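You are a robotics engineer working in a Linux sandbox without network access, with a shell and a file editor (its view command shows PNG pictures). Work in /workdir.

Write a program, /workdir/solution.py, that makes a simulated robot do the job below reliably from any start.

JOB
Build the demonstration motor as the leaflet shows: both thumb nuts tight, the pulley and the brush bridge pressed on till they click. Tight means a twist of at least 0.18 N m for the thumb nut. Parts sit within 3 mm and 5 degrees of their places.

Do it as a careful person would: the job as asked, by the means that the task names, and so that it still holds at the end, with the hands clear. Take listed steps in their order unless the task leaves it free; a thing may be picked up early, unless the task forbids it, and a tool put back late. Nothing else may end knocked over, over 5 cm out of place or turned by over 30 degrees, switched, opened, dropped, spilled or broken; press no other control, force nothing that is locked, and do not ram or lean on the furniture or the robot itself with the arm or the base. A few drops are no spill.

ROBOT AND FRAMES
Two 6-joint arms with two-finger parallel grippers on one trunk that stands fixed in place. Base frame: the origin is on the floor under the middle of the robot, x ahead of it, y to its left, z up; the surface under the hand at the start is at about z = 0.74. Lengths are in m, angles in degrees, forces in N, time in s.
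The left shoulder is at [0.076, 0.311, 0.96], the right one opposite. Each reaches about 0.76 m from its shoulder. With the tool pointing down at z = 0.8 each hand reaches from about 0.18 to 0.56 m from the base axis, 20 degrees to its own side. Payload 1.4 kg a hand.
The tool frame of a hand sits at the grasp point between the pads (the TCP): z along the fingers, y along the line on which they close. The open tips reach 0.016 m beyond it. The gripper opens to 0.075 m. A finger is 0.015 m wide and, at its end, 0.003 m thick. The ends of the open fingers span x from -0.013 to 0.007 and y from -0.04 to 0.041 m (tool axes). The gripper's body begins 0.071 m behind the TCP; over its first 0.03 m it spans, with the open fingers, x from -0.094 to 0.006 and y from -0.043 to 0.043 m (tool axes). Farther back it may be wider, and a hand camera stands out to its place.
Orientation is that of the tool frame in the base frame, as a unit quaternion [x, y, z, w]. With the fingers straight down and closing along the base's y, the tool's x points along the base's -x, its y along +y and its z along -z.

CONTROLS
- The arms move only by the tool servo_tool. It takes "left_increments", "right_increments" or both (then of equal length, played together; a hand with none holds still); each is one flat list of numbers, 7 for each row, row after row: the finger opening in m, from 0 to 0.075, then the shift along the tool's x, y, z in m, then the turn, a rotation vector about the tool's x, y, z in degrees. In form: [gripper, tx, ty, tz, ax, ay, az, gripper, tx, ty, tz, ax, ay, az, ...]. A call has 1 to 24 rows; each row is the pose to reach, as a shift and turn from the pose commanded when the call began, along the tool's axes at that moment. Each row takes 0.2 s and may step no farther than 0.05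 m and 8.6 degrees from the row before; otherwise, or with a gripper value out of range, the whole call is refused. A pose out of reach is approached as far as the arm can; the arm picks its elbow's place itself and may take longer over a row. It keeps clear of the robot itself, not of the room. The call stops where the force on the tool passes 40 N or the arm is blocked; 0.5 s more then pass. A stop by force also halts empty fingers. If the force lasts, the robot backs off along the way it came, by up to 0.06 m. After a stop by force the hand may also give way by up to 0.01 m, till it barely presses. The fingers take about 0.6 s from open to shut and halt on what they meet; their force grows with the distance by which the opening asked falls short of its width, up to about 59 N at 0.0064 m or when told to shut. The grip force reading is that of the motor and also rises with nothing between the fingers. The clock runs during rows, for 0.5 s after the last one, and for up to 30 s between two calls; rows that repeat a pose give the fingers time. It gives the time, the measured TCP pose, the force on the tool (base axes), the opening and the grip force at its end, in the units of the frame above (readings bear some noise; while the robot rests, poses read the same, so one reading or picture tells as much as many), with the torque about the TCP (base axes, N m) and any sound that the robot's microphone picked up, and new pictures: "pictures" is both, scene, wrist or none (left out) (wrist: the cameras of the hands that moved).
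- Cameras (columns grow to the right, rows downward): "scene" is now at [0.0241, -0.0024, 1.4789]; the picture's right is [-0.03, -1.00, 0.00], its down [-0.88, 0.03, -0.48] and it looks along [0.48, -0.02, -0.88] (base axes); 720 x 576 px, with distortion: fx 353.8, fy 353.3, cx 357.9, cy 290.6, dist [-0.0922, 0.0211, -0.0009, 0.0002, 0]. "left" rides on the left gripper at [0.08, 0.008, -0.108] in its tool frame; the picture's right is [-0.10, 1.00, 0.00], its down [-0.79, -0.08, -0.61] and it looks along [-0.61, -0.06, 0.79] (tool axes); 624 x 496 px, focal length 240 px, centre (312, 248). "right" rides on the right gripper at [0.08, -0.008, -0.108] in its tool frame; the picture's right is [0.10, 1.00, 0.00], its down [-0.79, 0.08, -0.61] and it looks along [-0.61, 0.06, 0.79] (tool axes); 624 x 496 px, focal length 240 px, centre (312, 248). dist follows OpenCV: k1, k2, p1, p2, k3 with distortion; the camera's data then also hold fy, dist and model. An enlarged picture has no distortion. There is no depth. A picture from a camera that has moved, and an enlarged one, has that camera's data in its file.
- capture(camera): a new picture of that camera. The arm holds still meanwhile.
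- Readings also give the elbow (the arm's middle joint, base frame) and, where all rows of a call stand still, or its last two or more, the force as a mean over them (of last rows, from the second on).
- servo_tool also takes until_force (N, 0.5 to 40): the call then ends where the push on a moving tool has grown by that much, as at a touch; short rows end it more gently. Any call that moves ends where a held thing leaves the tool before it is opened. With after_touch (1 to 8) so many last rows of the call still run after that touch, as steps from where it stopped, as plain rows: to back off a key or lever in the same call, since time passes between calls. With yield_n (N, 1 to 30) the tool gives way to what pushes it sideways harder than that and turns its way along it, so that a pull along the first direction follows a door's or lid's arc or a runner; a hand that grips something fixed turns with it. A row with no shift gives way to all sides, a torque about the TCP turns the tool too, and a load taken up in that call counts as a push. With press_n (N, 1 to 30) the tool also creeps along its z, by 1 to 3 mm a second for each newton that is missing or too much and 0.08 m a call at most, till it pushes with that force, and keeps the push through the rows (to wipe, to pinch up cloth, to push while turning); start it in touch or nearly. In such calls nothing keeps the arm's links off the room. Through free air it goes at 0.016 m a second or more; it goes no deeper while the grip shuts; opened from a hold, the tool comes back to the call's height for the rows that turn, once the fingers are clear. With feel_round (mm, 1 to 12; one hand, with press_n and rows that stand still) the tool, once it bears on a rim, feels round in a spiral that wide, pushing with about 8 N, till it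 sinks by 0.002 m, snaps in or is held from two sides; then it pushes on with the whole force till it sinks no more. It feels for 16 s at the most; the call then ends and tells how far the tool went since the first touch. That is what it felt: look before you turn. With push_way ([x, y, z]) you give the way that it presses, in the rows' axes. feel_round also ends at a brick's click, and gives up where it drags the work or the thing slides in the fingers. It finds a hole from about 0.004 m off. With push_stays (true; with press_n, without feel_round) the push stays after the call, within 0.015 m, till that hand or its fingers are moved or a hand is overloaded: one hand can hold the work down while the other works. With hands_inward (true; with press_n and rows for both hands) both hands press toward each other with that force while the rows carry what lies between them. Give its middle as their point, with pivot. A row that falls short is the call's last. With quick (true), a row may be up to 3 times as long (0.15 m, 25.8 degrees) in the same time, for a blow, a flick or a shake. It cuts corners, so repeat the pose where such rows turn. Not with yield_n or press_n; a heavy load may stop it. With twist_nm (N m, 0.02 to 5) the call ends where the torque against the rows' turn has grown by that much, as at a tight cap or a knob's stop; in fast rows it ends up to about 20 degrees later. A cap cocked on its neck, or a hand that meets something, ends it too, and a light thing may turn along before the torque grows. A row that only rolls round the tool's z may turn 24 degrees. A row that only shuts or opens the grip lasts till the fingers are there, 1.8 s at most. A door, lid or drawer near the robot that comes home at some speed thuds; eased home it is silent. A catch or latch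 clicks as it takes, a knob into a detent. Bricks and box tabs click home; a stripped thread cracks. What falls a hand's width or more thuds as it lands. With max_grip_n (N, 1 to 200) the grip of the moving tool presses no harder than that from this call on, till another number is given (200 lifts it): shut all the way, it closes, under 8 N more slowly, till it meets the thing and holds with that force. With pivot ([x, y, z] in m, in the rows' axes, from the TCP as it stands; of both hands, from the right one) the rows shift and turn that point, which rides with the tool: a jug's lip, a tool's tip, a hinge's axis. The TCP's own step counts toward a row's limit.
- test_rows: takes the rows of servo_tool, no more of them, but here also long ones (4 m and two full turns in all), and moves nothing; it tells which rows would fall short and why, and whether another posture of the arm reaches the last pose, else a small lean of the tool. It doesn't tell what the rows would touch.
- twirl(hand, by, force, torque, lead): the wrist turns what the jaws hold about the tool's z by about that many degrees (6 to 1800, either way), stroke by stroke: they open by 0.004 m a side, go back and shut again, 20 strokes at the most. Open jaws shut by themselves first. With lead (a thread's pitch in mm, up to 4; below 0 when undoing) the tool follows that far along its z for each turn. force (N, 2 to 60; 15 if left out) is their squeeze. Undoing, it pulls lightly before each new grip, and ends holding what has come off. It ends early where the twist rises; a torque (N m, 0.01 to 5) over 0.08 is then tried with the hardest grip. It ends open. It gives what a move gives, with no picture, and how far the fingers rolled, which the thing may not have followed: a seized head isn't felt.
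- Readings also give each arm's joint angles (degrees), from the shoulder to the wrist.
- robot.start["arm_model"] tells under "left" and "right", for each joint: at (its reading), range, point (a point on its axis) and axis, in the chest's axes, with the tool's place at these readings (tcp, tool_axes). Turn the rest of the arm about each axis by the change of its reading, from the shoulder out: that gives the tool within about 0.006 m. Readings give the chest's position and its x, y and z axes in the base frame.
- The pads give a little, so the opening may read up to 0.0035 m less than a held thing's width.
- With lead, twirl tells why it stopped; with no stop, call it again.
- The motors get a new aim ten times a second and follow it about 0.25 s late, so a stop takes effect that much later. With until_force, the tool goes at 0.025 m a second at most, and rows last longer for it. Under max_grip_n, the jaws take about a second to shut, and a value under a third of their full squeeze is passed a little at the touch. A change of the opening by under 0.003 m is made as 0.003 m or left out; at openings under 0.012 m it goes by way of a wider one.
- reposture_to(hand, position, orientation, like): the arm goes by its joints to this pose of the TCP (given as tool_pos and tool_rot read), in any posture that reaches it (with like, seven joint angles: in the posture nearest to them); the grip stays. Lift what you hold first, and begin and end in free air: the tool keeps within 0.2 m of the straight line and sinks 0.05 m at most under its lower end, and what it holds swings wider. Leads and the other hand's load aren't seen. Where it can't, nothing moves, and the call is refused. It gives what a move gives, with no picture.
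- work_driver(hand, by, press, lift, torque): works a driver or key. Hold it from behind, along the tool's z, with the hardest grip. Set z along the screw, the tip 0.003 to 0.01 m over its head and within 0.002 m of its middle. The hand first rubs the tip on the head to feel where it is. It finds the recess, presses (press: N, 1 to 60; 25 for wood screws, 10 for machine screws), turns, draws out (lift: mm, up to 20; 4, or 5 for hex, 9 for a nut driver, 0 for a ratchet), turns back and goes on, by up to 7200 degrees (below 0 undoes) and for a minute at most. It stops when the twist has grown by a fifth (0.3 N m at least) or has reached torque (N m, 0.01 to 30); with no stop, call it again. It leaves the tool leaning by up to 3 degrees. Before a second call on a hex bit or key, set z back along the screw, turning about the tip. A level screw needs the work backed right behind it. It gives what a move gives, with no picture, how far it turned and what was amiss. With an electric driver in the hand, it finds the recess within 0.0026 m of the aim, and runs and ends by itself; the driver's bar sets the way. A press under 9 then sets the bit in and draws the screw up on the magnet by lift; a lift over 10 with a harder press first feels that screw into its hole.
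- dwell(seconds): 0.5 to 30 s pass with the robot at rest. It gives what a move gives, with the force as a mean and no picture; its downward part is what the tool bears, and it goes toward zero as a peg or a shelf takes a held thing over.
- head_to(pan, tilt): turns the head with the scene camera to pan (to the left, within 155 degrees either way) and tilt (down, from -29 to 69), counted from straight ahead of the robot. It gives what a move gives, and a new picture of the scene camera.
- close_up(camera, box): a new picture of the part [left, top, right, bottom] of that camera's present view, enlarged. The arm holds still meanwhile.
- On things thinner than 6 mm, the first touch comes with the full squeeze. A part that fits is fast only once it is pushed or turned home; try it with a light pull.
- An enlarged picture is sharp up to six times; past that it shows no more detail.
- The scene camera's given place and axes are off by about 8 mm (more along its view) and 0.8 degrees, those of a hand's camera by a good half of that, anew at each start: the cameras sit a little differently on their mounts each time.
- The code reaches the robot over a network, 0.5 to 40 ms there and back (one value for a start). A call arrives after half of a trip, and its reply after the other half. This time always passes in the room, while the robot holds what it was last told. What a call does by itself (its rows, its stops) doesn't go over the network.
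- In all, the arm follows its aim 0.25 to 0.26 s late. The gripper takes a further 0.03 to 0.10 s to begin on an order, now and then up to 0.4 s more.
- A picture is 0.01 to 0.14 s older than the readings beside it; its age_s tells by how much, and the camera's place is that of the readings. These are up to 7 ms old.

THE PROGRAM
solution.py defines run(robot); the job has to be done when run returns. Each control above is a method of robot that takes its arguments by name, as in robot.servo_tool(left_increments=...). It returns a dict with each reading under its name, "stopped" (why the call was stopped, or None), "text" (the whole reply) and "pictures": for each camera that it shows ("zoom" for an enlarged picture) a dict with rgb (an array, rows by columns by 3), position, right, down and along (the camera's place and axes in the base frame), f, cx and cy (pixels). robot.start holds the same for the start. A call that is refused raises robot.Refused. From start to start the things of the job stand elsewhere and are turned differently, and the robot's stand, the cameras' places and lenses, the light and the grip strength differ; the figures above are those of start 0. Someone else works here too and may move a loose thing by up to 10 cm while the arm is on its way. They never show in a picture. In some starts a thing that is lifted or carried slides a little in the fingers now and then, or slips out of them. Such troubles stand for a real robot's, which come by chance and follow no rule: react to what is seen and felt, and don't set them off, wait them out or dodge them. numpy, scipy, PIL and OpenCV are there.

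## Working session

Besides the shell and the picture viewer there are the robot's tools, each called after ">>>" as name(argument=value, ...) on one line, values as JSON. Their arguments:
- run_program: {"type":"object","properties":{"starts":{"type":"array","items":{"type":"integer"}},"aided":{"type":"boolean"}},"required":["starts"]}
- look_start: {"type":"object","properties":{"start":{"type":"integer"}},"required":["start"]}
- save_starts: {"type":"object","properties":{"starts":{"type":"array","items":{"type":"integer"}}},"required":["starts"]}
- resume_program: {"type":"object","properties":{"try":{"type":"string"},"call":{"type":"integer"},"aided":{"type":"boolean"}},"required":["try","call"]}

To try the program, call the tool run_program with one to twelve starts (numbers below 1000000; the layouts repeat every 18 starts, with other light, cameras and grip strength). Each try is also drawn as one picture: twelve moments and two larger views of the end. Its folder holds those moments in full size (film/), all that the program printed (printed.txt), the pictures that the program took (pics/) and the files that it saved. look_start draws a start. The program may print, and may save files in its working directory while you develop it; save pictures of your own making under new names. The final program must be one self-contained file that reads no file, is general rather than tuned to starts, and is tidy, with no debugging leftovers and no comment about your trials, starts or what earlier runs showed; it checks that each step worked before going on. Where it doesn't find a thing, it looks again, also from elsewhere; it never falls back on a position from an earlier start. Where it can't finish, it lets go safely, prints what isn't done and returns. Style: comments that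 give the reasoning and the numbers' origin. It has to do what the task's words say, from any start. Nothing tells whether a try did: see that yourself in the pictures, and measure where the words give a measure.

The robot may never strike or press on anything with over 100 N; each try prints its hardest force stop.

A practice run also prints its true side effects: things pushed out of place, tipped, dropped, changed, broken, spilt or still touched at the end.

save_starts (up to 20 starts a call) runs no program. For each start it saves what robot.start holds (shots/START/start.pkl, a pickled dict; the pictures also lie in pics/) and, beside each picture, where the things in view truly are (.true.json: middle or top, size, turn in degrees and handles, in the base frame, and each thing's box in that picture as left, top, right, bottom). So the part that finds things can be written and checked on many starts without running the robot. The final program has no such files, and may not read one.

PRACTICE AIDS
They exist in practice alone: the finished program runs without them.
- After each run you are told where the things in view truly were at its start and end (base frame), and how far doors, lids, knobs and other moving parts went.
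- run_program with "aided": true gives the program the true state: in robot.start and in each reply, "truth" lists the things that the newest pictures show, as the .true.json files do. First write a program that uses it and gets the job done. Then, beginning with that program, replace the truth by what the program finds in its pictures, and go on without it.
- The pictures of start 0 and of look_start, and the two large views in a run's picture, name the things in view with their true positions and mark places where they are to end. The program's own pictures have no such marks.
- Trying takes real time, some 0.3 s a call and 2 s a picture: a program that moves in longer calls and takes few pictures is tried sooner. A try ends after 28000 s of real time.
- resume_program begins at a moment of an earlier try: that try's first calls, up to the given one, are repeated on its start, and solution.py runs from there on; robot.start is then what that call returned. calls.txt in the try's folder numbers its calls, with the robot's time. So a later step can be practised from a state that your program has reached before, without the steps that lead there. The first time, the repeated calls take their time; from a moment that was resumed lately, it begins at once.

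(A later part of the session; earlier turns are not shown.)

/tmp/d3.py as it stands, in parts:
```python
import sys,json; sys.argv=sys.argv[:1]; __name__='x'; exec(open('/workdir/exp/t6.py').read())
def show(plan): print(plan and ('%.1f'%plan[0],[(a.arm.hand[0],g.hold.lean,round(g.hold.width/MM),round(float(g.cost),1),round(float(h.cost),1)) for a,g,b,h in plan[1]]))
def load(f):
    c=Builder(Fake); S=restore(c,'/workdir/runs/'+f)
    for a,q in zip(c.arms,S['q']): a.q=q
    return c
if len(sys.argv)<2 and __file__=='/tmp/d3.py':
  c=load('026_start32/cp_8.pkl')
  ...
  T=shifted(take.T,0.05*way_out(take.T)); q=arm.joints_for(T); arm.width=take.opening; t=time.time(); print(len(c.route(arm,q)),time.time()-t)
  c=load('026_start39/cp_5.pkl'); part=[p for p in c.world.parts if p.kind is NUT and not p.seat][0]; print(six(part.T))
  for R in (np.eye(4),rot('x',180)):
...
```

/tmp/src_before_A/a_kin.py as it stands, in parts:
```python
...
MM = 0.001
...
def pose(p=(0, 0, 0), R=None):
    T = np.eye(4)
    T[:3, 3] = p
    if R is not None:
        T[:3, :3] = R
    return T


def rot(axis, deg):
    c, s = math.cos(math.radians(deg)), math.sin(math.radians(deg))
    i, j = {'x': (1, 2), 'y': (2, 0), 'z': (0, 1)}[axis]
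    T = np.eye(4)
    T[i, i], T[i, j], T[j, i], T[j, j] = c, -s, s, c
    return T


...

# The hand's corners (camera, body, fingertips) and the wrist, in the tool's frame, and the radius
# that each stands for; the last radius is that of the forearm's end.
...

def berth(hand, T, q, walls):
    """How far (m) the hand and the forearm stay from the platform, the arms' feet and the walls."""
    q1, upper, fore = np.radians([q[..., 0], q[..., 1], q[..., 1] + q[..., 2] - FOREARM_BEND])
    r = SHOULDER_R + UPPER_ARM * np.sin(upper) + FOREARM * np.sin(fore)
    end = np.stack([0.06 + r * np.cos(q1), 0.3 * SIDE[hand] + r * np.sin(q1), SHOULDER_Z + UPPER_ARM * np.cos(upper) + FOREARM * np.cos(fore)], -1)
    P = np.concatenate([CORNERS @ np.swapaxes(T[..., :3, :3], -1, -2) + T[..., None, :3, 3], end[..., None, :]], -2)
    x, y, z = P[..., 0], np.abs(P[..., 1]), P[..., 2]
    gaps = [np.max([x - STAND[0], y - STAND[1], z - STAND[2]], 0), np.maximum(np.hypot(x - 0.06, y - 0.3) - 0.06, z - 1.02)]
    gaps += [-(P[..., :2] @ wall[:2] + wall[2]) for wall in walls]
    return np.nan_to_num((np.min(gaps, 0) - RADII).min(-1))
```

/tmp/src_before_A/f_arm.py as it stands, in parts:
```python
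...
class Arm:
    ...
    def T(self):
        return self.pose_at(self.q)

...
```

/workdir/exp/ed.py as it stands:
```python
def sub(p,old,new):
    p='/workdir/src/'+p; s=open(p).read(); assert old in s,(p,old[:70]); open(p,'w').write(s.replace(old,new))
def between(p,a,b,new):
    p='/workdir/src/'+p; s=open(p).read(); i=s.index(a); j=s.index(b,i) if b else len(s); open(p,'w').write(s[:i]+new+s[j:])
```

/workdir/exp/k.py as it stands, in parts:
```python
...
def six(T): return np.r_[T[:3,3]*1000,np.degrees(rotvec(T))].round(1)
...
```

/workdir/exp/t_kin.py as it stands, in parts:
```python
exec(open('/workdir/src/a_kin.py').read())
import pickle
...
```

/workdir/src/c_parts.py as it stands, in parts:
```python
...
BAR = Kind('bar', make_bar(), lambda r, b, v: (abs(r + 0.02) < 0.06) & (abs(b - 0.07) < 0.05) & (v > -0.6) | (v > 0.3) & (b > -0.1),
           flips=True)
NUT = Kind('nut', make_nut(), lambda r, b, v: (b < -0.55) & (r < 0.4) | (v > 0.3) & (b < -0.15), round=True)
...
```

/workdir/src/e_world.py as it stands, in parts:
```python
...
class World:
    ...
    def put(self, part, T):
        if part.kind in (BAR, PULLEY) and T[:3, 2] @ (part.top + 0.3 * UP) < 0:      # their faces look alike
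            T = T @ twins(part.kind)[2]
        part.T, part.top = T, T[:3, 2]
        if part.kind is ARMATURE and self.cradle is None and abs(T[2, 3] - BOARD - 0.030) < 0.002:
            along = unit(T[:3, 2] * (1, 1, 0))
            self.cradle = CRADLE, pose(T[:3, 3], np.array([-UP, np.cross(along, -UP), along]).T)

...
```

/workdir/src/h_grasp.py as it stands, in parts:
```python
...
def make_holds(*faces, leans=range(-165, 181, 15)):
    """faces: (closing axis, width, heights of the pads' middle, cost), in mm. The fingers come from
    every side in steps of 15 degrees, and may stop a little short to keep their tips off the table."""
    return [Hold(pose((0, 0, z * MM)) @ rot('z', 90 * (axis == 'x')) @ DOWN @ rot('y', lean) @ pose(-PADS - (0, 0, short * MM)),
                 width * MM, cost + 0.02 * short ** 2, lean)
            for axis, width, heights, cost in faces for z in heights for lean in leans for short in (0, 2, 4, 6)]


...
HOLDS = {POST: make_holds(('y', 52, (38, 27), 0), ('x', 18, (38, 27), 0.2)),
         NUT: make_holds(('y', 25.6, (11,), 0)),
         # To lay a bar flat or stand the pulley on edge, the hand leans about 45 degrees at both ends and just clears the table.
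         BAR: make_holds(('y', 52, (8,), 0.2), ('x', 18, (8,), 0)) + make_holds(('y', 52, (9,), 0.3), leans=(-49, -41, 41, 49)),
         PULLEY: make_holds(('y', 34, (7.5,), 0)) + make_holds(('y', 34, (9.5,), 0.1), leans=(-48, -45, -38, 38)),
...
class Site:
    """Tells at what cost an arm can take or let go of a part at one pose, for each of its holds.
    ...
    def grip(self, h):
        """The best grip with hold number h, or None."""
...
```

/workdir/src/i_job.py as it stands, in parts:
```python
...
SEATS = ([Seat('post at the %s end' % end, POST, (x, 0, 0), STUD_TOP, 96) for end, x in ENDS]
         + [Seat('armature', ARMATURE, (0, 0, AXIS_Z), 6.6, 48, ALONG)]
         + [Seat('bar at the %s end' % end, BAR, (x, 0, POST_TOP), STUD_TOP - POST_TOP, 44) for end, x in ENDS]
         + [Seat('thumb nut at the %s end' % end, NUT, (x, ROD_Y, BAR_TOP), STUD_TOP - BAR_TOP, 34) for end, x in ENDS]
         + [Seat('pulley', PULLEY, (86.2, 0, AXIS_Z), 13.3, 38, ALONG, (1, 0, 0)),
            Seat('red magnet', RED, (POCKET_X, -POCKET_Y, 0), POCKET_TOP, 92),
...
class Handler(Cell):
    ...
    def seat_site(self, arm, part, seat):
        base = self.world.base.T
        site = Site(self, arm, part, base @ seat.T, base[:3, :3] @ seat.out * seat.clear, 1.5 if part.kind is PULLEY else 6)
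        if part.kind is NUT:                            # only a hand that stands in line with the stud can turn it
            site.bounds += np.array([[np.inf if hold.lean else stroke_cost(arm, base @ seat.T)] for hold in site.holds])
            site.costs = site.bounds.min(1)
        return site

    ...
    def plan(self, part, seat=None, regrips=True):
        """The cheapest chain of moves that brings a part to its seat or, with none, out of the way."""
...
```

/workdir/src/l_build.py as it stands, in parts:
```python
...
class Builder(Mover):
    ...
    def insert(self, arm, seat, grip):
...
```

```bash
cd /workdir; python3 - <<'EOF'
import sys; sys.path.insert(0,'/workdir/exp')
from ed import *
between('a_kin.py',"# The hand's corners (camera","def berth(","""# The hand's corners (camera, its line of sight, body, fingertips) and the wrist, in the tool's frame,
# and the radius that each stands for; the last radius is that of the forearm's end.
CORNERS = np.array([(x, k * y, z) for k in (-1, 1) for x, y, z in ((114, 30, -112), (98, 30, -91), (80, 30, -145), (45, 10, -50), (-94, 60, -60),
                                                                  (-40, 60, -60), (9, 60, -60), (0, 35, 16))] + [(-44, 0, -166)]) * MM
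RADII = np.r_[np.zeros(16), 0.06, 0.06]
# The front corner of the robot's platform, as its cameras see it, and the 16 mm more that the robot keeps off itself.
STAND = np.array([0.155, 0.435, 0.855]) + 0.016


""")
sub('h_grasp.py',"""         NUT: make_holds(('y', 25.6, (11,), 0)),
         # To lay a bar flat or stand the pulley on edge, the hand leans about 45 degrees at both ends and just clears the table.
""","""         # To turn a flat part by a quarter, the hand leans about 45 degrees at both ends and just clears the table.
         NUT: make_holds(('y', 25.6, (11,), 0)) + make_holds(('y', 25.6, (7,), 0.3), leans=(-142, -135, -128, 128, 135, 142, 180)),
""")
sub('i_job.py',"np.inf if hold.lean else stroke_cost","np.inf if hold.lean else stroke_cost")
EOF
./mk.sh exp/full.py; cat > /tmp/d6.py <<'EOF'
__file__='x'; exec(open('/tmp/d3.py').read())
c=load('026_start39/cp_5.pkl'); part=[p for p in c.world.parts if p.kind is NUT and not p.seat][0]
part.T=pose((0.29,0.132,0.7535))@rot('x',180)@pose(-NUT.middle); show(c.plan(part,SEATS[6]))
c=load('026_start31/cp_3.pkl'); part=[p for p in c.world.parts if p.kind is BAR and not p.seat][0]
print(six(part.T),part.T[:3,:3]); T=pickle.load(open('/workdir/runs/026_start31/n039_sight.pkl','rb'))['r']['things'][0]; c.world.put(part,T); print(six(part.T),part.T[:3,:3])
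for a in c.arms:
    s=Site(c,a,part,part.T); print([(h.lean,round(h.width/MM),round(float(x),1),s.grip(i) and round(s.grip(i).cost,1)) for i,(h,x) in enumerate(zip(s.holds,s.costs.copy())) if x<99])
show(c.plan(part,SEATS[4])); show(c.plan(part))
EOF
python3 /tmp/d6.py
```

```text
None
[258.2 348.8 755.   49.1 -76.   69.7] [[-0.15 -0.96 -0.24]
 [ 0.15  0.21 -0.96]
 [ 0.98 -0.18  0.11]]
[253.  349.2 765.4 123.  102.4 -21.4] [[ 0.18  0.98  0.  ]
 [ 0.9  -0.16 -0.41]
 [-0.4   0.08 -0.91]]
[(165, 52, 1.2, np.float64(1.2)), (165, 52, 1.2, np.float64(1.2)), (165, 52, 1.2, np.float64(1.2)), (165, 52, 1.2, np.float64(1.2)), (180, 52, 1.0, np.float64(1.0)), (180, 52, 1.0, np.float64(1.0)), (180, 52, 1.0, np.float64(1.0)), (180, 52, 1.0, np.float64(1.0)), (-150, 18, 0.7, np.float64(0.7)), (-150, 18, 0.7, np.float64(0.7)), (-150, 18, 0.7, np.float64(0.7)), (-150, 18, 0.7, np.float64(0.7))]
[]
None
None
```

View /workdir/runs/026_start31/n039_sight.jpg

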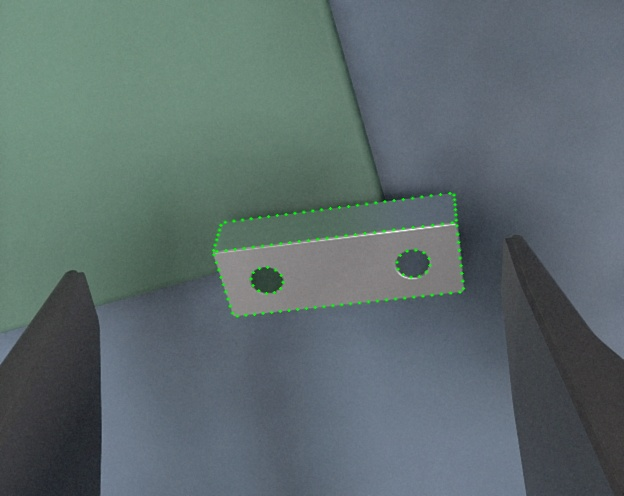

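```bash
cd /workdir; wc -l src/*.py exp/k.py exp/full.py; cat exp/full.py; cat exp/k.py
```

```text
   162 src/a_kin.py
   112 src/b_model.py
   185 src/c_parts.py
   243 src/d_vision.py
   280 src/e_world.py
   273 src/f_arm.py
   225 src/g_cell.py
   166 src/h_grasp.py
   273 src/i_job.py
   144 src/j_base.py
   196 src/k_insert.py
   285 src/l_build.py
    50 exp/k.py
     2 exp/full.py
  2596 total
def run(robot):
    c=Builder(Counted(robot)); guarded(c.build)
import time, pickle, os, traceback
np.set_printoptions(precision=2, suppress=True, linewidth=200)
LOG=open('log.txt','w'); T0=time.time(); WALL=3300
def log(*a): print(*a,file=LOG,flush=True)
def six(T): return np.r_[T[:3,3]*1000,np.degrees(rotvec(T))].round(1)
def keep(v,tag,extra=None):
    cv2.imwrite(tag+'.png',v.rgb[:,:,::-1]); pickle.dump(dict(f=v.f,cx=v.c[0]+.5,cy=v.c[1]+.5,position=v.T[:3,3],right=v.T[:3,0],down=v.T[:3,1],along=v.T[:3,2],r=extra),open(tag+'.pkl','wb'))
def down(p,yaw=0,tilt=0): return pose(p)@rot('z',yaw)@DOWN@rot('y',tilt)
NOTE=[0]
def note(tag,view,things,*a):
    NOTE[0]+=1; name='n%03d_%s'%(NOTE[0],tag); log(name,*a); keep(view,name,dict(things=[T for _,T in things],white=view.white,name=a[0]))
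    im=np.ascontiguousarray((255*(view.rgb[:,:,::-1]/255.)**0.7).astype(np.uint8))
    for sh,T in things[:1]:
        if T is not None:
            for u in in_sight(sh,T,view,things[1:])[1]: cv2.circle(im,tuple(int(x) for x in u*16),14,(0,255,0),-1,cv2.LINE_AA,4)
    cv2.imwrite(name+'.jpg',im)
class Halt(BaseException): pass
class Counted:
    def __init__(s,robot): s.r=robot; s.start=robot.start; s.n=0; s.Refused=robot.Refused; s.t=0
    def __getattr__(s,k):
        def f(**a):
            if time.time()-T0>WALL or os.path.exists('/workdir/STOP'): raise Halt()
            s.n+=1; r=getattr(s.r,k)(**a); s.t=r.get('time_s',s.t)
            x=[l for l in r.get('text','').split('\n') if l.strip() and 'joints allow' not in l and not l.startswith(('left_','right_','chest','head','time'))]
            if x and k not in('close_up','capture','head_to'): log('  SAYS',s.n,k,x)
            return r
        return f
def mark(c,tag):
    w=c.world; S=dict(levelled=c.levelled,white=c.white,scene=c.scene,table=w.table,boards=[(b.high,T) for b,T in w.boards],cradle=w.cradle and w.cradle[1],leaflet=w.leaflet and (w.leaflet[0].__dict__,w.leaflet[1]),base=w.base.T,
      parts=[(p.T,p.seat and SEATS.index(p.seat)) for p in w.parts],fastened=[p.fastened for p in w.parts],arms=[dict(errors=a.errors,opening=a.opening,bias=a.bias,command=a.command,strained=a.strained,white=a.white,grasp=a.grasp) for a in c.arms],
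      loads=[a.load and (w.parts.index(a.load),a.hold.__dict__) for a in c.arms],q=[a.q for a in c.arms])
    pickle.dump(S,open(f'cp_{tag}.pkl','wb')); log('CHECKPOINT',tag,'call',c.robot.n,'sim %.0f wall %.0f cpu %.0f'%(c.robot.t,time.time()-T0,time.process_time()))
def restore(c,path):
    S=pickle.load(open(path,'rb')); w=c.world; c.levelled,c.white,c.scene,w.table,w.base.T=S['levelled'],S['white'],S['scene'],S['table'],S['base']
    for h,T in S['boards']: b=Shape(10); b.box(-h[0]/MM,h[0]/MM,-h[1]/MM,h[1]/MM,0,6); w.boards.append((b.done(),T))
    if S['cradle'] is not None: w.cradle=CRADLE,S['cradle']
    if S['leaflet']: b=Shape(); b.__dict__=S['leaflet'][0]; w.leaflet=b,S['leaflet'][1]
    for p,(T,i) in zip(w.parts,S["parts"]): p.T=T; p.top=UP if T is None else T[:3,2]; p.seat=None if i is None else SEATS[i]; p.on_base=p.seat and p.seat.T
    for p,f in zip(w.parts,S.get('fastened',())): p.fastened=f
    w.walls=w.table[w.table[:,0]>-0.5]
    for a in c.arms: a.walls=w.walls
    for a,d in zip(c.arms,S['arms']): a.__dict__.update(d)
    for a,l in zip(c.arms,S.get('loads',())):
        if l: a.load=w.parts[l[0]]; a.load.held=True; a.hold=Hold(**l[1])
    return S
def guarded(f):
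    try: f()
    except Halt: log('HALTED'); print('watchdog')
    except Trouble as e: log('GAVE UP',e); print('gave up',e)
    except Exception: log(traceback.format_exc()); print('CRASH')
```

```bash
cd /workdir; cat src/a_kin.py src/b_model.py src/c_parts.py
```

```text
import functools
import itertools
import math

import cv2
import numpy as np
from scipy.optimize import least_squares
from scipy.spatial import ConvexHull
from scipy.spatial.transform import Rotation

MM = 0.001
UP = np.array([0.0, 0.0, 1.0])


# ---------------------------------------------------------------- poses

def pose(p=(0, 0, 0), R=None):
    T = np.eye(4)
    T[:3, 3] = p
    if R is not None:
        T[:3, :3] = R
    return T


def rot(axis, deg):
    c, s = math.cos(math.radians(deg)), math.sin(math.radians(deg))
    i, j = {'x': (1, 2), 'y': (2, 0), 'z': (0, 1)}[axis]
    T = np.eye(4)
    T[i, i], T[i, j], T[j, i], T[j, j] = c, -s, s, c
    return T


def inv(T):
    return pose(-T[:3, :3].T @ T[:3, 3], T[:3, :3].T)


def apply(T, P):
    return np.asarray(P) @ T[:3, :3].T + T[:3, 3]


def rotvec(R):
    return Rotation.from_matrix(R[:3, :3]).as_rotvec()


def turn(v):
    return cv2.Rodrigues(np.asarray(v, float))[0]


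def unit(v):
    return np.asarray(v, float) / np.linalg.norm(v)


def wrap(deg, period=360.0):
    return (deg + period / 2) % period - period / 2


def gap(A, B):
    """Distance (m) and angle (degrees) between two poses."""
    c = (np.sum(A[:3, :3] * B[:3, :3]) - 1) / 2
    return float(np.linalg.norm(A[:3, 3] - B[:3, 3])), math.degrees(math.acos(min(1.0, max(-1.0, c))))


def blend(A, B, t):
    return pose(A[:3, 3] + t * (B[:3, 3] - A[:3, 3]), A[:3, :3] @ turn(t * rotvec(A[:3, :3].T @ B[:3, :3])))


def shifted(T, d):
    T = T.copy()
    T[..., :3, 3] += d
    return T


def level(v, to=UP):
    """The smallest rotation that turns the direction v up (or to another direction)."""
    axis = np.cross(v, to)
    angle = math.atan2(np.linalg.norm(axis), np.dot(v, to))
    if np.linalg.norm(axis) < 1e-9:
        axis = np.cross(v, (0.6, 0.8, 0.0))
    return turn(unit(axis) * angle)


def yaw_of(T):
    return math.degrees(math.atan2(T[1, 0], T[0, 0]))


DOWN = rot('y', 180)        # fingers straight down, closing along the base's y


# ---------------------------------------------------------------- kinematics
# Link lengths are those of robot.start["arm_model"] at a square posture. Joint angles are
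# kept in the right arm's signs; the left arm reads joints 1, 5 and 6 the other way round.

SHOULDER_Z, SHOULDER_R, UPPER_ARM, WRIST = 0.96, 0.02, 0.264, 0.074
FOREARM, FOREARM_BEND = math.hypot(0.245, 0.06), math.degrees(math.atan2(0.06, 0.245))
TCP_FROM_WRIST = np.array([0.044, 0.0, 0.1663])
Q_LOW = np.array([-148.0, -88, 2, -88, 2, -118])
Q_HIGH = np.array([148.0, 118, 175, 88, 178, 118])
SIDE = {'left': 1, 'right': -1}


def joints_read(hand, reading):
    q = np.delete(np.array(reading[hand + '_joint angles'], float), 2)
    return q if hand == 'right' else np.array([-q[0], q[1], q[2], q[3], 180 - q[4], -q[5]])


def links(hand, q):
    """Frames at the shoulder, the elbow, the wrist's pitch joint, its middle and the TCP."""
    shoulder = pose((0.06, 0.3 * SIDE[hand], SHOULDER_Z)) @ rot('z', q[0]) @ pose((SHOULDER_R, 0, 0)) @ rot('y', q[1])
    elbow = shoulder @ pose((0, 0, UPPER_ARM)) @ rot('y', q[2] - 90)
    pitch = elbow @ pose((0.245, 0, 0.06)) @ rot('y', q[3] - 90)
    wrist = pitch @ pose((0, 0, -WRIST)) @ rot('x', 90 - q[4])
    return shoulder, elbow, pitch, wrist, wrist @ rot('z', -q[5]) @ DOWN @ pose(TCP_FROM_WRIST)


def fk(hand, q):
    return links(hand, q)[-1]


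def ik(hand, T):
    """Elbow-up joint angles for one TCP pose or many; not numbers where the arm is too short."""
    x, z = np.moveaxis(T[..., :3, 0], -1, 0), np.moveaxis(T[..., :3, 2], -1, 0)
    w = np.moveaxis(T[..., :3, 3] - T[..., :3, :3] @ TCP_FROM_WRIST - (0.06, 0.3 * SIDE[hand], SHOULDER_Z), -1, 0)
    q1 = np.arctan2(w[1], w[0])
    c1, s1 = np.cos(q1), np.sin(q1)
    pitch = np.arctan2(-z[2], z[0] * c1 + z[1] * s1)
    r = np.hypot(w[0], w[1]) - SHOULDER_R - WRIST * np.cos(pitch)
    h = w[2] + WRIST * np.sin(pitch)
    c = (r * r + h * h - UPPER_ARM ** 2 - FOREARM ** 2) / (2 * UPPER_ARM * FOREARM)
    bend = np.arccos(np.where(np.abs(c) <= 1, c, np.nan))
    q2 = np.degrees(np.arctan2(r, h) - np.arctan2(FOREARM * np.sin(bend), UPPER_ARM + FOREARM * c))
    q3 = np.degrees(bend) + FOREARM_BEND
    q4 = wrap(np.degrees(pitch) + 90 - q2 - q3)
    q5 = np.degrees(np.arccos(np.clip(z[1] * c1 - z[0] * s1, -1, 1)))
    x0 = -np.array([np.sin(pitch) * c1, np.sin(pitch) * s1, np.cos(pitch)])     # the tool's x with no roll
    q6 = np.degrees(np.arctan2(-(x0 * np.moveaxis(T[..., :3, 1], -1, 0)).sum(0), (x0 * x).sum(0)))
    return np.stack([np.degrees(q1), q2, q3, q4, q5, q6], -1)


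def slack(q):
    """Degrees left to the nearest joint limit; a nearly straight elbow counts as one."""
    return np.nan_to_num(np.minimum(np.minimum(q - Q_LOW, Q_HIGH - q).min(-1), q[..., 2] - FOREARM_BEND - 12), nan=-90.0)


# The hand's corners (camera, its line of sight, body, fingertips) and the wrist, in the tool's frame,
# and the radius that each stands for; the last radius is that of the forearm's end.
CORNERS = np.array([(x, k * y, z) for k in (-1, 1) for x, y, z in ((114, 30, -112), (98, 30, -91), (80, 30, -145), (45, 10, -50), (-94, 60, -60),
                                                                  (-40, 60, -60), (9, 60, -60), (0, 35, 16))] + [(-44, 0, -166)]) * MM
RADII = np.r_[np.zeros(16), 0.06, 0.06]
# The front corner of the robot's platform, as its cameras see it, and the 16 mm more that the robot keeps off itself.
STAND = np.array([0.155, 0.435, 0.855]) + 0.016


def berth(hand, T, q, walls):
    """How far (m) the hand and the forearm stay from the platform, the arms' feet and the walls."""
    q1, upper, fore = np.radians([q[..., 0], q[..., 1], q[..., 1] + q[..., 2] - FOREARM_BEND])
    r = SHOULDER_R + UPPER_ARM * np.sin(upper) + FOREARM * np.sin(fore)
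    end = np.stack([0.06 + r * np.cos(q1), 0.3 * SIDE[hand] + r * np.sin(q1), SHOULDER_Z + UPPER_ARM * np.cos(upper) + FOREARM * np.cos(fore)], -1)
    P = np.concatenate([CORNERS @ np.swapaxes(T[..., :3, :3], -1, -2) + T[..., None, :3, 3], end[..., None, :]], -2)
    x, y, z = P[..., 0], np.abs(P[..., 1]), P[..., 2]
    gaps = [np.max([x - STAND[0], y - STAND[1], z - STAND[2]], 0), np.maximum(np.hypot(x - 0.06, y - 0.3) - 0.06, z - 1.02)]
    gaps += [-(P[..., :2] @ wall[:2] + wall[2]) for wall in walls]
    return np.nan_to_num((np.min(gaps, 0) - RADII).min(-1))


# ---------------------------------------------------------------- shapes

class Shape:
    """A thing as points along its edges (to fit it to pictures) and convex solids (to tell
    what hides or touches what). Sizes are given in mm and kept in m."""

    def __init__(self, step=2.0):
        self.step, self.rows, self.solids = step, [], []

    def edge(self, a, b, n1, n2, sharp=True, bevel=0.0, step=None):
        """A straight edge between two faces. One that isn't sharp shows only as an outline."""
        a, b = np.array(a, float), np.array(b, float)
        length = np.linalg.norm(b - a)
        n = max(1, int(length / (step or self.step) + 0.5))
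        for t in (np.arange(n) + 0.5) / n:
            self.rows.append(np.r_[(a + t * (b - a)) * MM, (b - a) / length, n1, n2, sharp, bevel * MM])

    def solid(self, corners):
        V = np.array(corners, float) * MM
        planes = np.unique(ConvexHull(V).equations.round(7), axis=0)
        self.solids.append((planes, V))

    def block(self, x0, x1, y0, y1, z0, z1):
        self.solid([(x, y, z) for x in (x0, x1) for y in (y0, y1) for z in (z0, z1)])

    def prism(self, outline, lo, hi, axis=2, bevel=0.0, ends=(0, 1), step=None, sharp=True):
        """Edges of a counter-clockwise outline drawn out along an axis."""
        def at(p, h):
            return np.roll([p[0], p[1], h], axis - 2)
        pts = np.array(outline, float)
        sides = [at(unit((q[1] - p[1], p[0] - q[0])), 0) for p, q in zip(pts, np.roll(pts, -1, 0))]
        for i, (p, q) in enumerate(zip(pts, np.roll(pts, -1, 0))):
            for k in ends:
                self.edge(at(p, (lo, hi)[k]), at(q, (lo, hi)[k]), sides[i], at((0, 0), 2 * k - 1), sharp, bevel, step)
            corner = sides[i] @ sides[i - 1] < 0.8
            self.edge(at(p, lo), at(p, hi), sides[i], sides[i - 1], sharp and corner, bevel * corner, step)

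    def box(self, x0, x1, y0, y1, z0, z1, **how):
        self.prism([(x0, y0), (x1, y0), (x1, y1), (x0, y1)], z0, z1, **how)
        self.block(x0, x1, y0, y1, z0, z1)

    def cylinder(self, r, lo, hi, centre=(0, 0), axis=2, n=20, ends=(0, 1), step=None):
        self.prism(circle(r, n) + centre, lo, hi, axis, ends=ends, step=step)
        self.solid([np.roll([*p, h], axis - 2) for p in circle(r, min(n, 10)) + centre for h in (lo, hi)])

    def ring(self, r, h, facing, centre=(0, 0), axis=2, step=99):
        """The rim of a hole in a flat face."""
        pts = [np.roll([*p, h], axis - 2) for p in circle(r, 12) * 1.035 + centre]
        normal = np.roll([0, 0, facing], axis - 2)
        for p, q in zip(pts, pts[1:] + pts[:1]):
            self.edge(p, q, normal, normal, step=step)

    def done(self):
        A = np.array(self.rows).reshape(-1, 14)
        self.P, self.D, self.N1, self.N2 = A[:, 0:3], A[:, 3:6], A[:, 6:9], A[:, 9:12]
        self.sharp, self.bevel = A[:, 12] > 0, A[:, 13]
        self.corners = np.vstack([V for _, V in self.solids])
        spread = np.random.default_rng(0).uniform(self.corners.min(0), self.corners.max(0), (2000, 3))
        self.filling = spread[depth_in(self, spread) > 0.0008][:60]
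        self.low, self.high = self.corners.min(0), self.corners.max(0)
        seams = np.vstack([np.linspace(V[i], V[j], 2 + int(np.linalg.norm(V[i] - V[j]) / 0.006)) for _, V in self.solids
                           for face in ConvexHull(V).simplices for i, j in zip(face, np.roll(face, 1))])
        seams = seams[np.unique(np.rint(seams / 0.004), axis=0, return_index=True)[1]]
        self.skin = np.vstack([self.corners, seams[depth_in(self, seams) < 0.0005]])
        self.sides = {}
        del self.rows
        return self

    def exposed(self, way):
        """Which edge points the shape itself leaves in sight from about this direction."""
        key = tuple(np.rint(4 * way).astype(int))
        if key not in self.sides:
            self.sides[key] = ~hidden(unit(key), self.P, [(self, np.eye(4))])
        return self.sides[key]


def circle(r, n):
    a = np.arange(n) * 2 * np.pi / n
    return r * np.c_[np.cos(a), np.sin(a)]


def depth_in(shape, P):
    """How deep (m) points lie in a shape; outside, about their distance from it, below 0."""
    return -np.min([(P @ planes[:, :3].T + planes[:, 3]).max(1) for planes, _ in shape.solids], axis=0)


def hidden(eye, P, things, margin=0.0004):
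    """Which points lie behind a solid of the (shape, pose) pairs, seen from the eye."""
    out = np.zeros(len(P), bool)
    for shape, T in things:
        back = inv(T)
        o, Q = apply(back, eye), apply(back, P)
        for planes, _ in shape.solids:
            start = (planes[:, :3] @ o + planes[:, 3] + margin)[:, None]
            rate = planes[:, :3] @ (Q - o).T
            rate[np.abs(rate) < 1e-12] = 1e-12
            t = -start / rate
            out |= np.where(rate < 0, t, 0).max(0) < np.where(rate > 0, t, 1).min(0)
    return out


def clearance(A, B, far=0.03):
    """The gap (m) between two (shape, pose) pairs, up to far; below 0 where they overlap."""
    least = far
    for (a, S), (b, T) in ((A, B), (B, A)):
        P = apply(inv(T) @ S, a.skin)
        P = P[np.all((P > b.low - far) & (P < b.high + far), axis=1)]
        if len(P):
            least = min(least, -depth_in(b, P).max())
    return least


# ---------------------------------------------------------------- the kit and the hand
# All sizes in mm, measured by fitting these shapes to enlarged pictures. The base's frame lies
# on its plate: x toward the pulley's end, y toward the blue pocket and the threaded studs.

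TABLE, BOARD, PLATE = 0.74, 0.746, 0.758        # heights of the three surfaces (m)
POST_X, ROD_Y, ROD_TOP, STUD_TOP = 70, 16, 64, 73
PIN_X, PIN_Y, PIN_TOP = -41, 19, 13.5
POCKET_X, POCKET_Y, POCKET_TOP = 12, 36, 12.2
POST_TOP, AXIS_Z = 53.6, 50                     # a post's height, and the shaft's in its slot


def make_base():
    s = Shape(3)
    s.box(-125, 125, -65, 65, -14.7, 0, bevel=1.5, step=6)
    s.block(-120, 120, -60, 60, -18, -14)
    for x in (-POST_X, POST_X):
        for y, top in ((-ROD_Y, ROD_TOP), (ROD_Y, STUD_TOP)):
            s.cylinder(2.9, 3, top - 1.5, (x, y), ends=())
            s.ring(1.75, top, 1, (x, y))
    for y in (-PIN_Y, PIN_Y):
        s.cylinder(1.9, 1, PIN_TOP - 2, (PIN_X, y), ends=())
    for y in (-POCKET_Y, POCKET_Y):
        x0, x1, y0, y1 = POCKET_X - 29.4, POCKET_X + 29.4, y - 14.4, y + 14.4
        s.prism([(x0, y0), (x1, y0), (x1, y1), (x0, y1)], 0, POCKET_TOP)
        s.prism([(x0 + 3.8, y0 + 3.8), (x0 + 3.8, y1 - 3.8), (x1 - 3.8, y1 - 3.8), (x1 - 3.8, y0 + 3.8)], 0, 8, ends=(0,))
        for wall in ((x0, x1, y0, y0 + 3.8), (x0, x1, y1 - 3.8, y1), (x0, x0 + 3.8, y0, y1), (x1 - 3.8, x1, y0, y1)):
            s.block(*wall, 0, POCKET_TOP - 0.8)
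    for x in (-108, -90):                       # the two terminals
        s.cylinder(6.1, 0, 4, (x, -48), n=12)
        s.cylinder(4.5, 4, 12.2, (x, -48), n=12, ends=(1,))
    return s.done()


def make_post():
    s = Shape(2)
    half = [(26, 0), (26, POST_TOP), (5.6, POST_TOP), (3.35, 51.4), (3.35, 47)]
    s.prism(half + [(-y, z) for y, z in half[::-1]], -8.9, 8.9, axis=0)
    s.block(-9, 9, -26, 26, 0, 47)
    for k in (-1, 1):
        s.solid([(x, k * y, z) for x in (-9, 9) for y, z in half[:4] + [(3.35, 0)]])
        s.ring(3.5, POST_TOP, 1, (0, k * ROD_Y))
        s.ring(3.5, 0, -1, (0, k * ROD_Y))
        s.edge((-9, k * 8.2, POST_TOP), (9, k * 8.2, POST_TOP), UP, UP)         # where the brass ends
        for x in (-1, 1):
            s.edge((8.9 * x, k * 8.2, 47), (8.9 * x, k * 8.2, POST_TOP), (x, 0, 0), (x, 0, 0))
            s.edge((8.9 * x, k * 8.2, 47), (8.9 * x, k * 3.35, 47), (x, 0, 0), (x, 0, 0))
    return s.done()


def make_bar():
    s = Shape(2)
    s.box(-9, 9, -26, 26, 0, 12, bevel=0.5)
    for y in (-ROD_Y, ROD_Y):
        s.ring(3.5, 12, 1, (0, y))
        s.ring(3.5, 0, -1, (0, y))
    return s.done()


def make_magnet():
    s = Shape(2.5)
    s.box(-25, 25, -10, 10, 0, 70, bevel=1.0)
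    return s.done()


def make_nut():
    s = Shape(2)
    s.cylinder(13, 3.8, 15, n=12)
    s.cylinder(8, 0, 3.8, ends=(0,))
    s.ring(3.25, 15, 1)
    s.ring(3.25, 0, -1)
    return s.done()


def make_pulley():
    s = Shape(2)
    s.cylinder(17, 0, 5, n=32)
    s.cylinder(13.3, 5, 10, ends=())
    s.cylinder(17, 10, 15, n=32)
    s.ring(4, 15, 1, step=1)
    s.ring(4, 0, -1, step=1)
    return s.done()


def make_armature():
    """Along z, from the commutator's end to the pulley's; 0 is midway between the spacers."""
    s = Shape(2)
    for r, lo, hi, ends in ((2.95, -85, -60.8, (0,)), (5.95, -60.8, -52.6, (0,)), (7, -52.6, -30.5, (0, 1)),
                            (2.95, -30.5, -22, ()), (5.95, 46, 60.8, (1,)), (2.95, 60.8, 81.2, ()),
                            (4.95, 81.2, 86.2, (0, 1)), (2.95, 86.2, 99.2, (1,))):
        s.cylinder(r, lo, hi, ends=ends)
    s.cylinder(22.2, -13.3, 37.5, n=36)
    s.solid([(*p, z) for z, r in ((-22, 10), (-17, 19), (41, 19), (46, 10)) for p in circle(r, 10)])
    return s.done()


def make_cradle():
    """The two wooden rests, in the frame of an armature that lies with its x down."""
    s = Shape(6)
    for z in (-70, 70):
        s.box(-3, 30, -20, 20, z - 7, z + 7)
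    return s.done()


def make_bridge():
    s = Shape(2.5)
    s.box(-8, 8, -26, 26, 66.5, 80, bevel=1.2, sharp=False)     # so well rounded that only its outline shows
    for k in (-1, 1):
        s.box(-8, 8, *sorted((k * 12, k * 26)), 0, 68, bevel=0.3, ends=(0,))
        s.block(-4, 4, k * 7, k * 12, 45, 56)       # the brushes
        s.ring(2.4, 0, -1, (0, k * PIN_Y))
    return s.done()


@functools.lru_cache(maxsize=None)
def make_hand(half, camera=True):
    """The hand in the tool's frame, each finger half (mm) from the middle: they are thin plates
    with a straight edge on the camera's side and a slanting one on the other."""
    s = Shape(1.5)
    cuts = [(16, -4.9, 0, 2.7), (-10.7, -25.4, 0, 7.6), (-45, -60, 4.6, 20.8)]    # z, back x, inner y, outer y
    for side in (-1, 1):
        rims = [np.array([(7, half + y0, z), (7, half + y1, z), (x, half + y1, z), (x, half + y0, z)]) * (1, side, 1)
                for z, x, y0, y1 in cuts]
        for A, B in zip(rims, rims[1:]):
            s.solid(np.vstack([A, B]))
            faces = [unit(np.cross(A[(i + 1) % 4] - A[i], B[i] - A[i])) for i in range(4)]
            faces = [n * np.sign(n @ (a - A.mean(0))) for n, a in zip(faces, A)]
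            for i in range(4):
                s.edge(A[i], B[i], faces[i], faces[i - 1], sharp=False)
                if A is rims[0]:
                    s.edge(A[i], A[(i + 1) % 4], faces[i], (0, 0, 1), sharp=False, step=1)
        s.solid([(x, side * (half + y), z) for z, back, out in ((-45, -60, 21), (-56, -90, 29), (-68, -90, 29))
                 for x in (8, back) for y in (0, out)])
    s.block(-94, 9, -45, 45, -84, -58)
    s.block(-76, -12, -32, 32, -160, -84)
    if camera:
        s.solid([(x, y, z) for y in (-30, 30) for x, z in ((-12, -100), (64, -118), (98, -91), (114, -112), (80, -145), (-12, -145))])
    return s.done()


class Kind:
    """A kind of thing. paint tells its colour from the tones (see tones). round: it may stand
    turned any way about its z. flips: it looks the same upside down. tilts: the angles between
    its z and the vertical at which it may be found."""

    def __init__(self, name, shape, paint, round=False, flips=False, tilts=None):
        self.name, self.shape, self.paint, self.round, self.flips = name, shape, paint, round, flips
        self.low, self.high = shape.low, shape.high
        self.middle, self.size = (self.low + self.high) / 2, self.high - self.low
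        self.radius = np.linalg.norm(shape.corners - self.middle, axis=1).max()
        ups = [(math.sin(t) * math.cos(a), math.sin(t) * math.sin(a), math.cos(t))
               for t in np.radians(tilts or range(0, 91 if flips else 181, 15))
               for a in ([0] if round else np.linspace(-np.pi / 2, np.pi / 2, 1 + 2 * int(6 * math.sin(t) + 0.5)))]
        self.attitudes = np.array([rot('z', yaw)[:3, :3] @ level(up) for up in ups
                                   for yaw in range(0, 1 if round and abs(up[2]) > 0.999 else 360, 4 if tilts else 10)])


# The colour limits lie between the clusters that the kit's paints form in the tones.
BASE = Kind('base', make_base(), lambda r, b, v: (abs(r) < 0.12) & (abs(b) < 0.12) & (v > -0.5), tilts=(0,))
POST = Kind('post', make_post(), lambda r, b, v: (v < -0.8) & (r < 0.15) & (abs(b) < 0.3))
BAR = Kind('bar', make_bar(), lambda r, b, v: (abs(r + 0.02) < 0.06) & (abs(b - 0.07) < 0.05) & (v > -0.6) | (v > 0.3) & (b > -0.1),
           flips=True)
NUT = Kind('nut', make_nut(), lambda r, b, v: (b < -0.55) & (r < 0.4) | (v > 0.3) & (b < -0.15), round=True)
PULLEY = Kind('pulley', make_pulley(), lambda r, b, v: (b < -0.8) & (abs(r - 0.22) < 0.15) & (v > -0.5), round=True, flips=True)
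ARMATURE = Kind('armature', make_armature(), lambda r, b, v: (r > 0.3) & (b < -0.5) & (r > -0.42 * b) | (v < -0.6) & (b < 0.15) & (r > -0.1),
                round=True, tilts=(80, 90, 100))
RED = Kind('red magnet', make_magnet(), lambda r, b, v: (r > 0.65) & (b > -0.3), flips=True)
BLUE = Kind('blue magnet', make_magnet(), lambda r, b, v: (r < -0.28) & (b > 0.4), flips=True)
BRIDGE = Kind('bridge', make_bridge(), lambda r, b, v: (abs(r - 0.47) < 0.14) & (abs(b + 0.33) < 0.15) & (v < -0.3))
CRADLE = make_cradle()
for kind, mass in ((POST, 0.06), (BAR, 0.025), (NUT, 0.03), (PULLEY, 0.03), (ARMATURE, 0.36), (RED, 0.2), (BLUE, 0.2), (BRIDGE, 0.05)):
    kind.mass = mass


def is_table(r, b, v):
    return (abs(r + 0.2) < 0.07) & (abs(b - 0.21) < 0.07) & (v > -0.9)


def is_green_board(r, b, v):
    return (abs(r + 0.37) < 0.07) & (abs(b + 0.13) < 0.07) & (v > -0.9)


def is_cream_board(r, b, v):
    return (abs(r - 0.01) < 0.06) & (abs(b + 0.04) < 0.06) & (v > -0.6)
```

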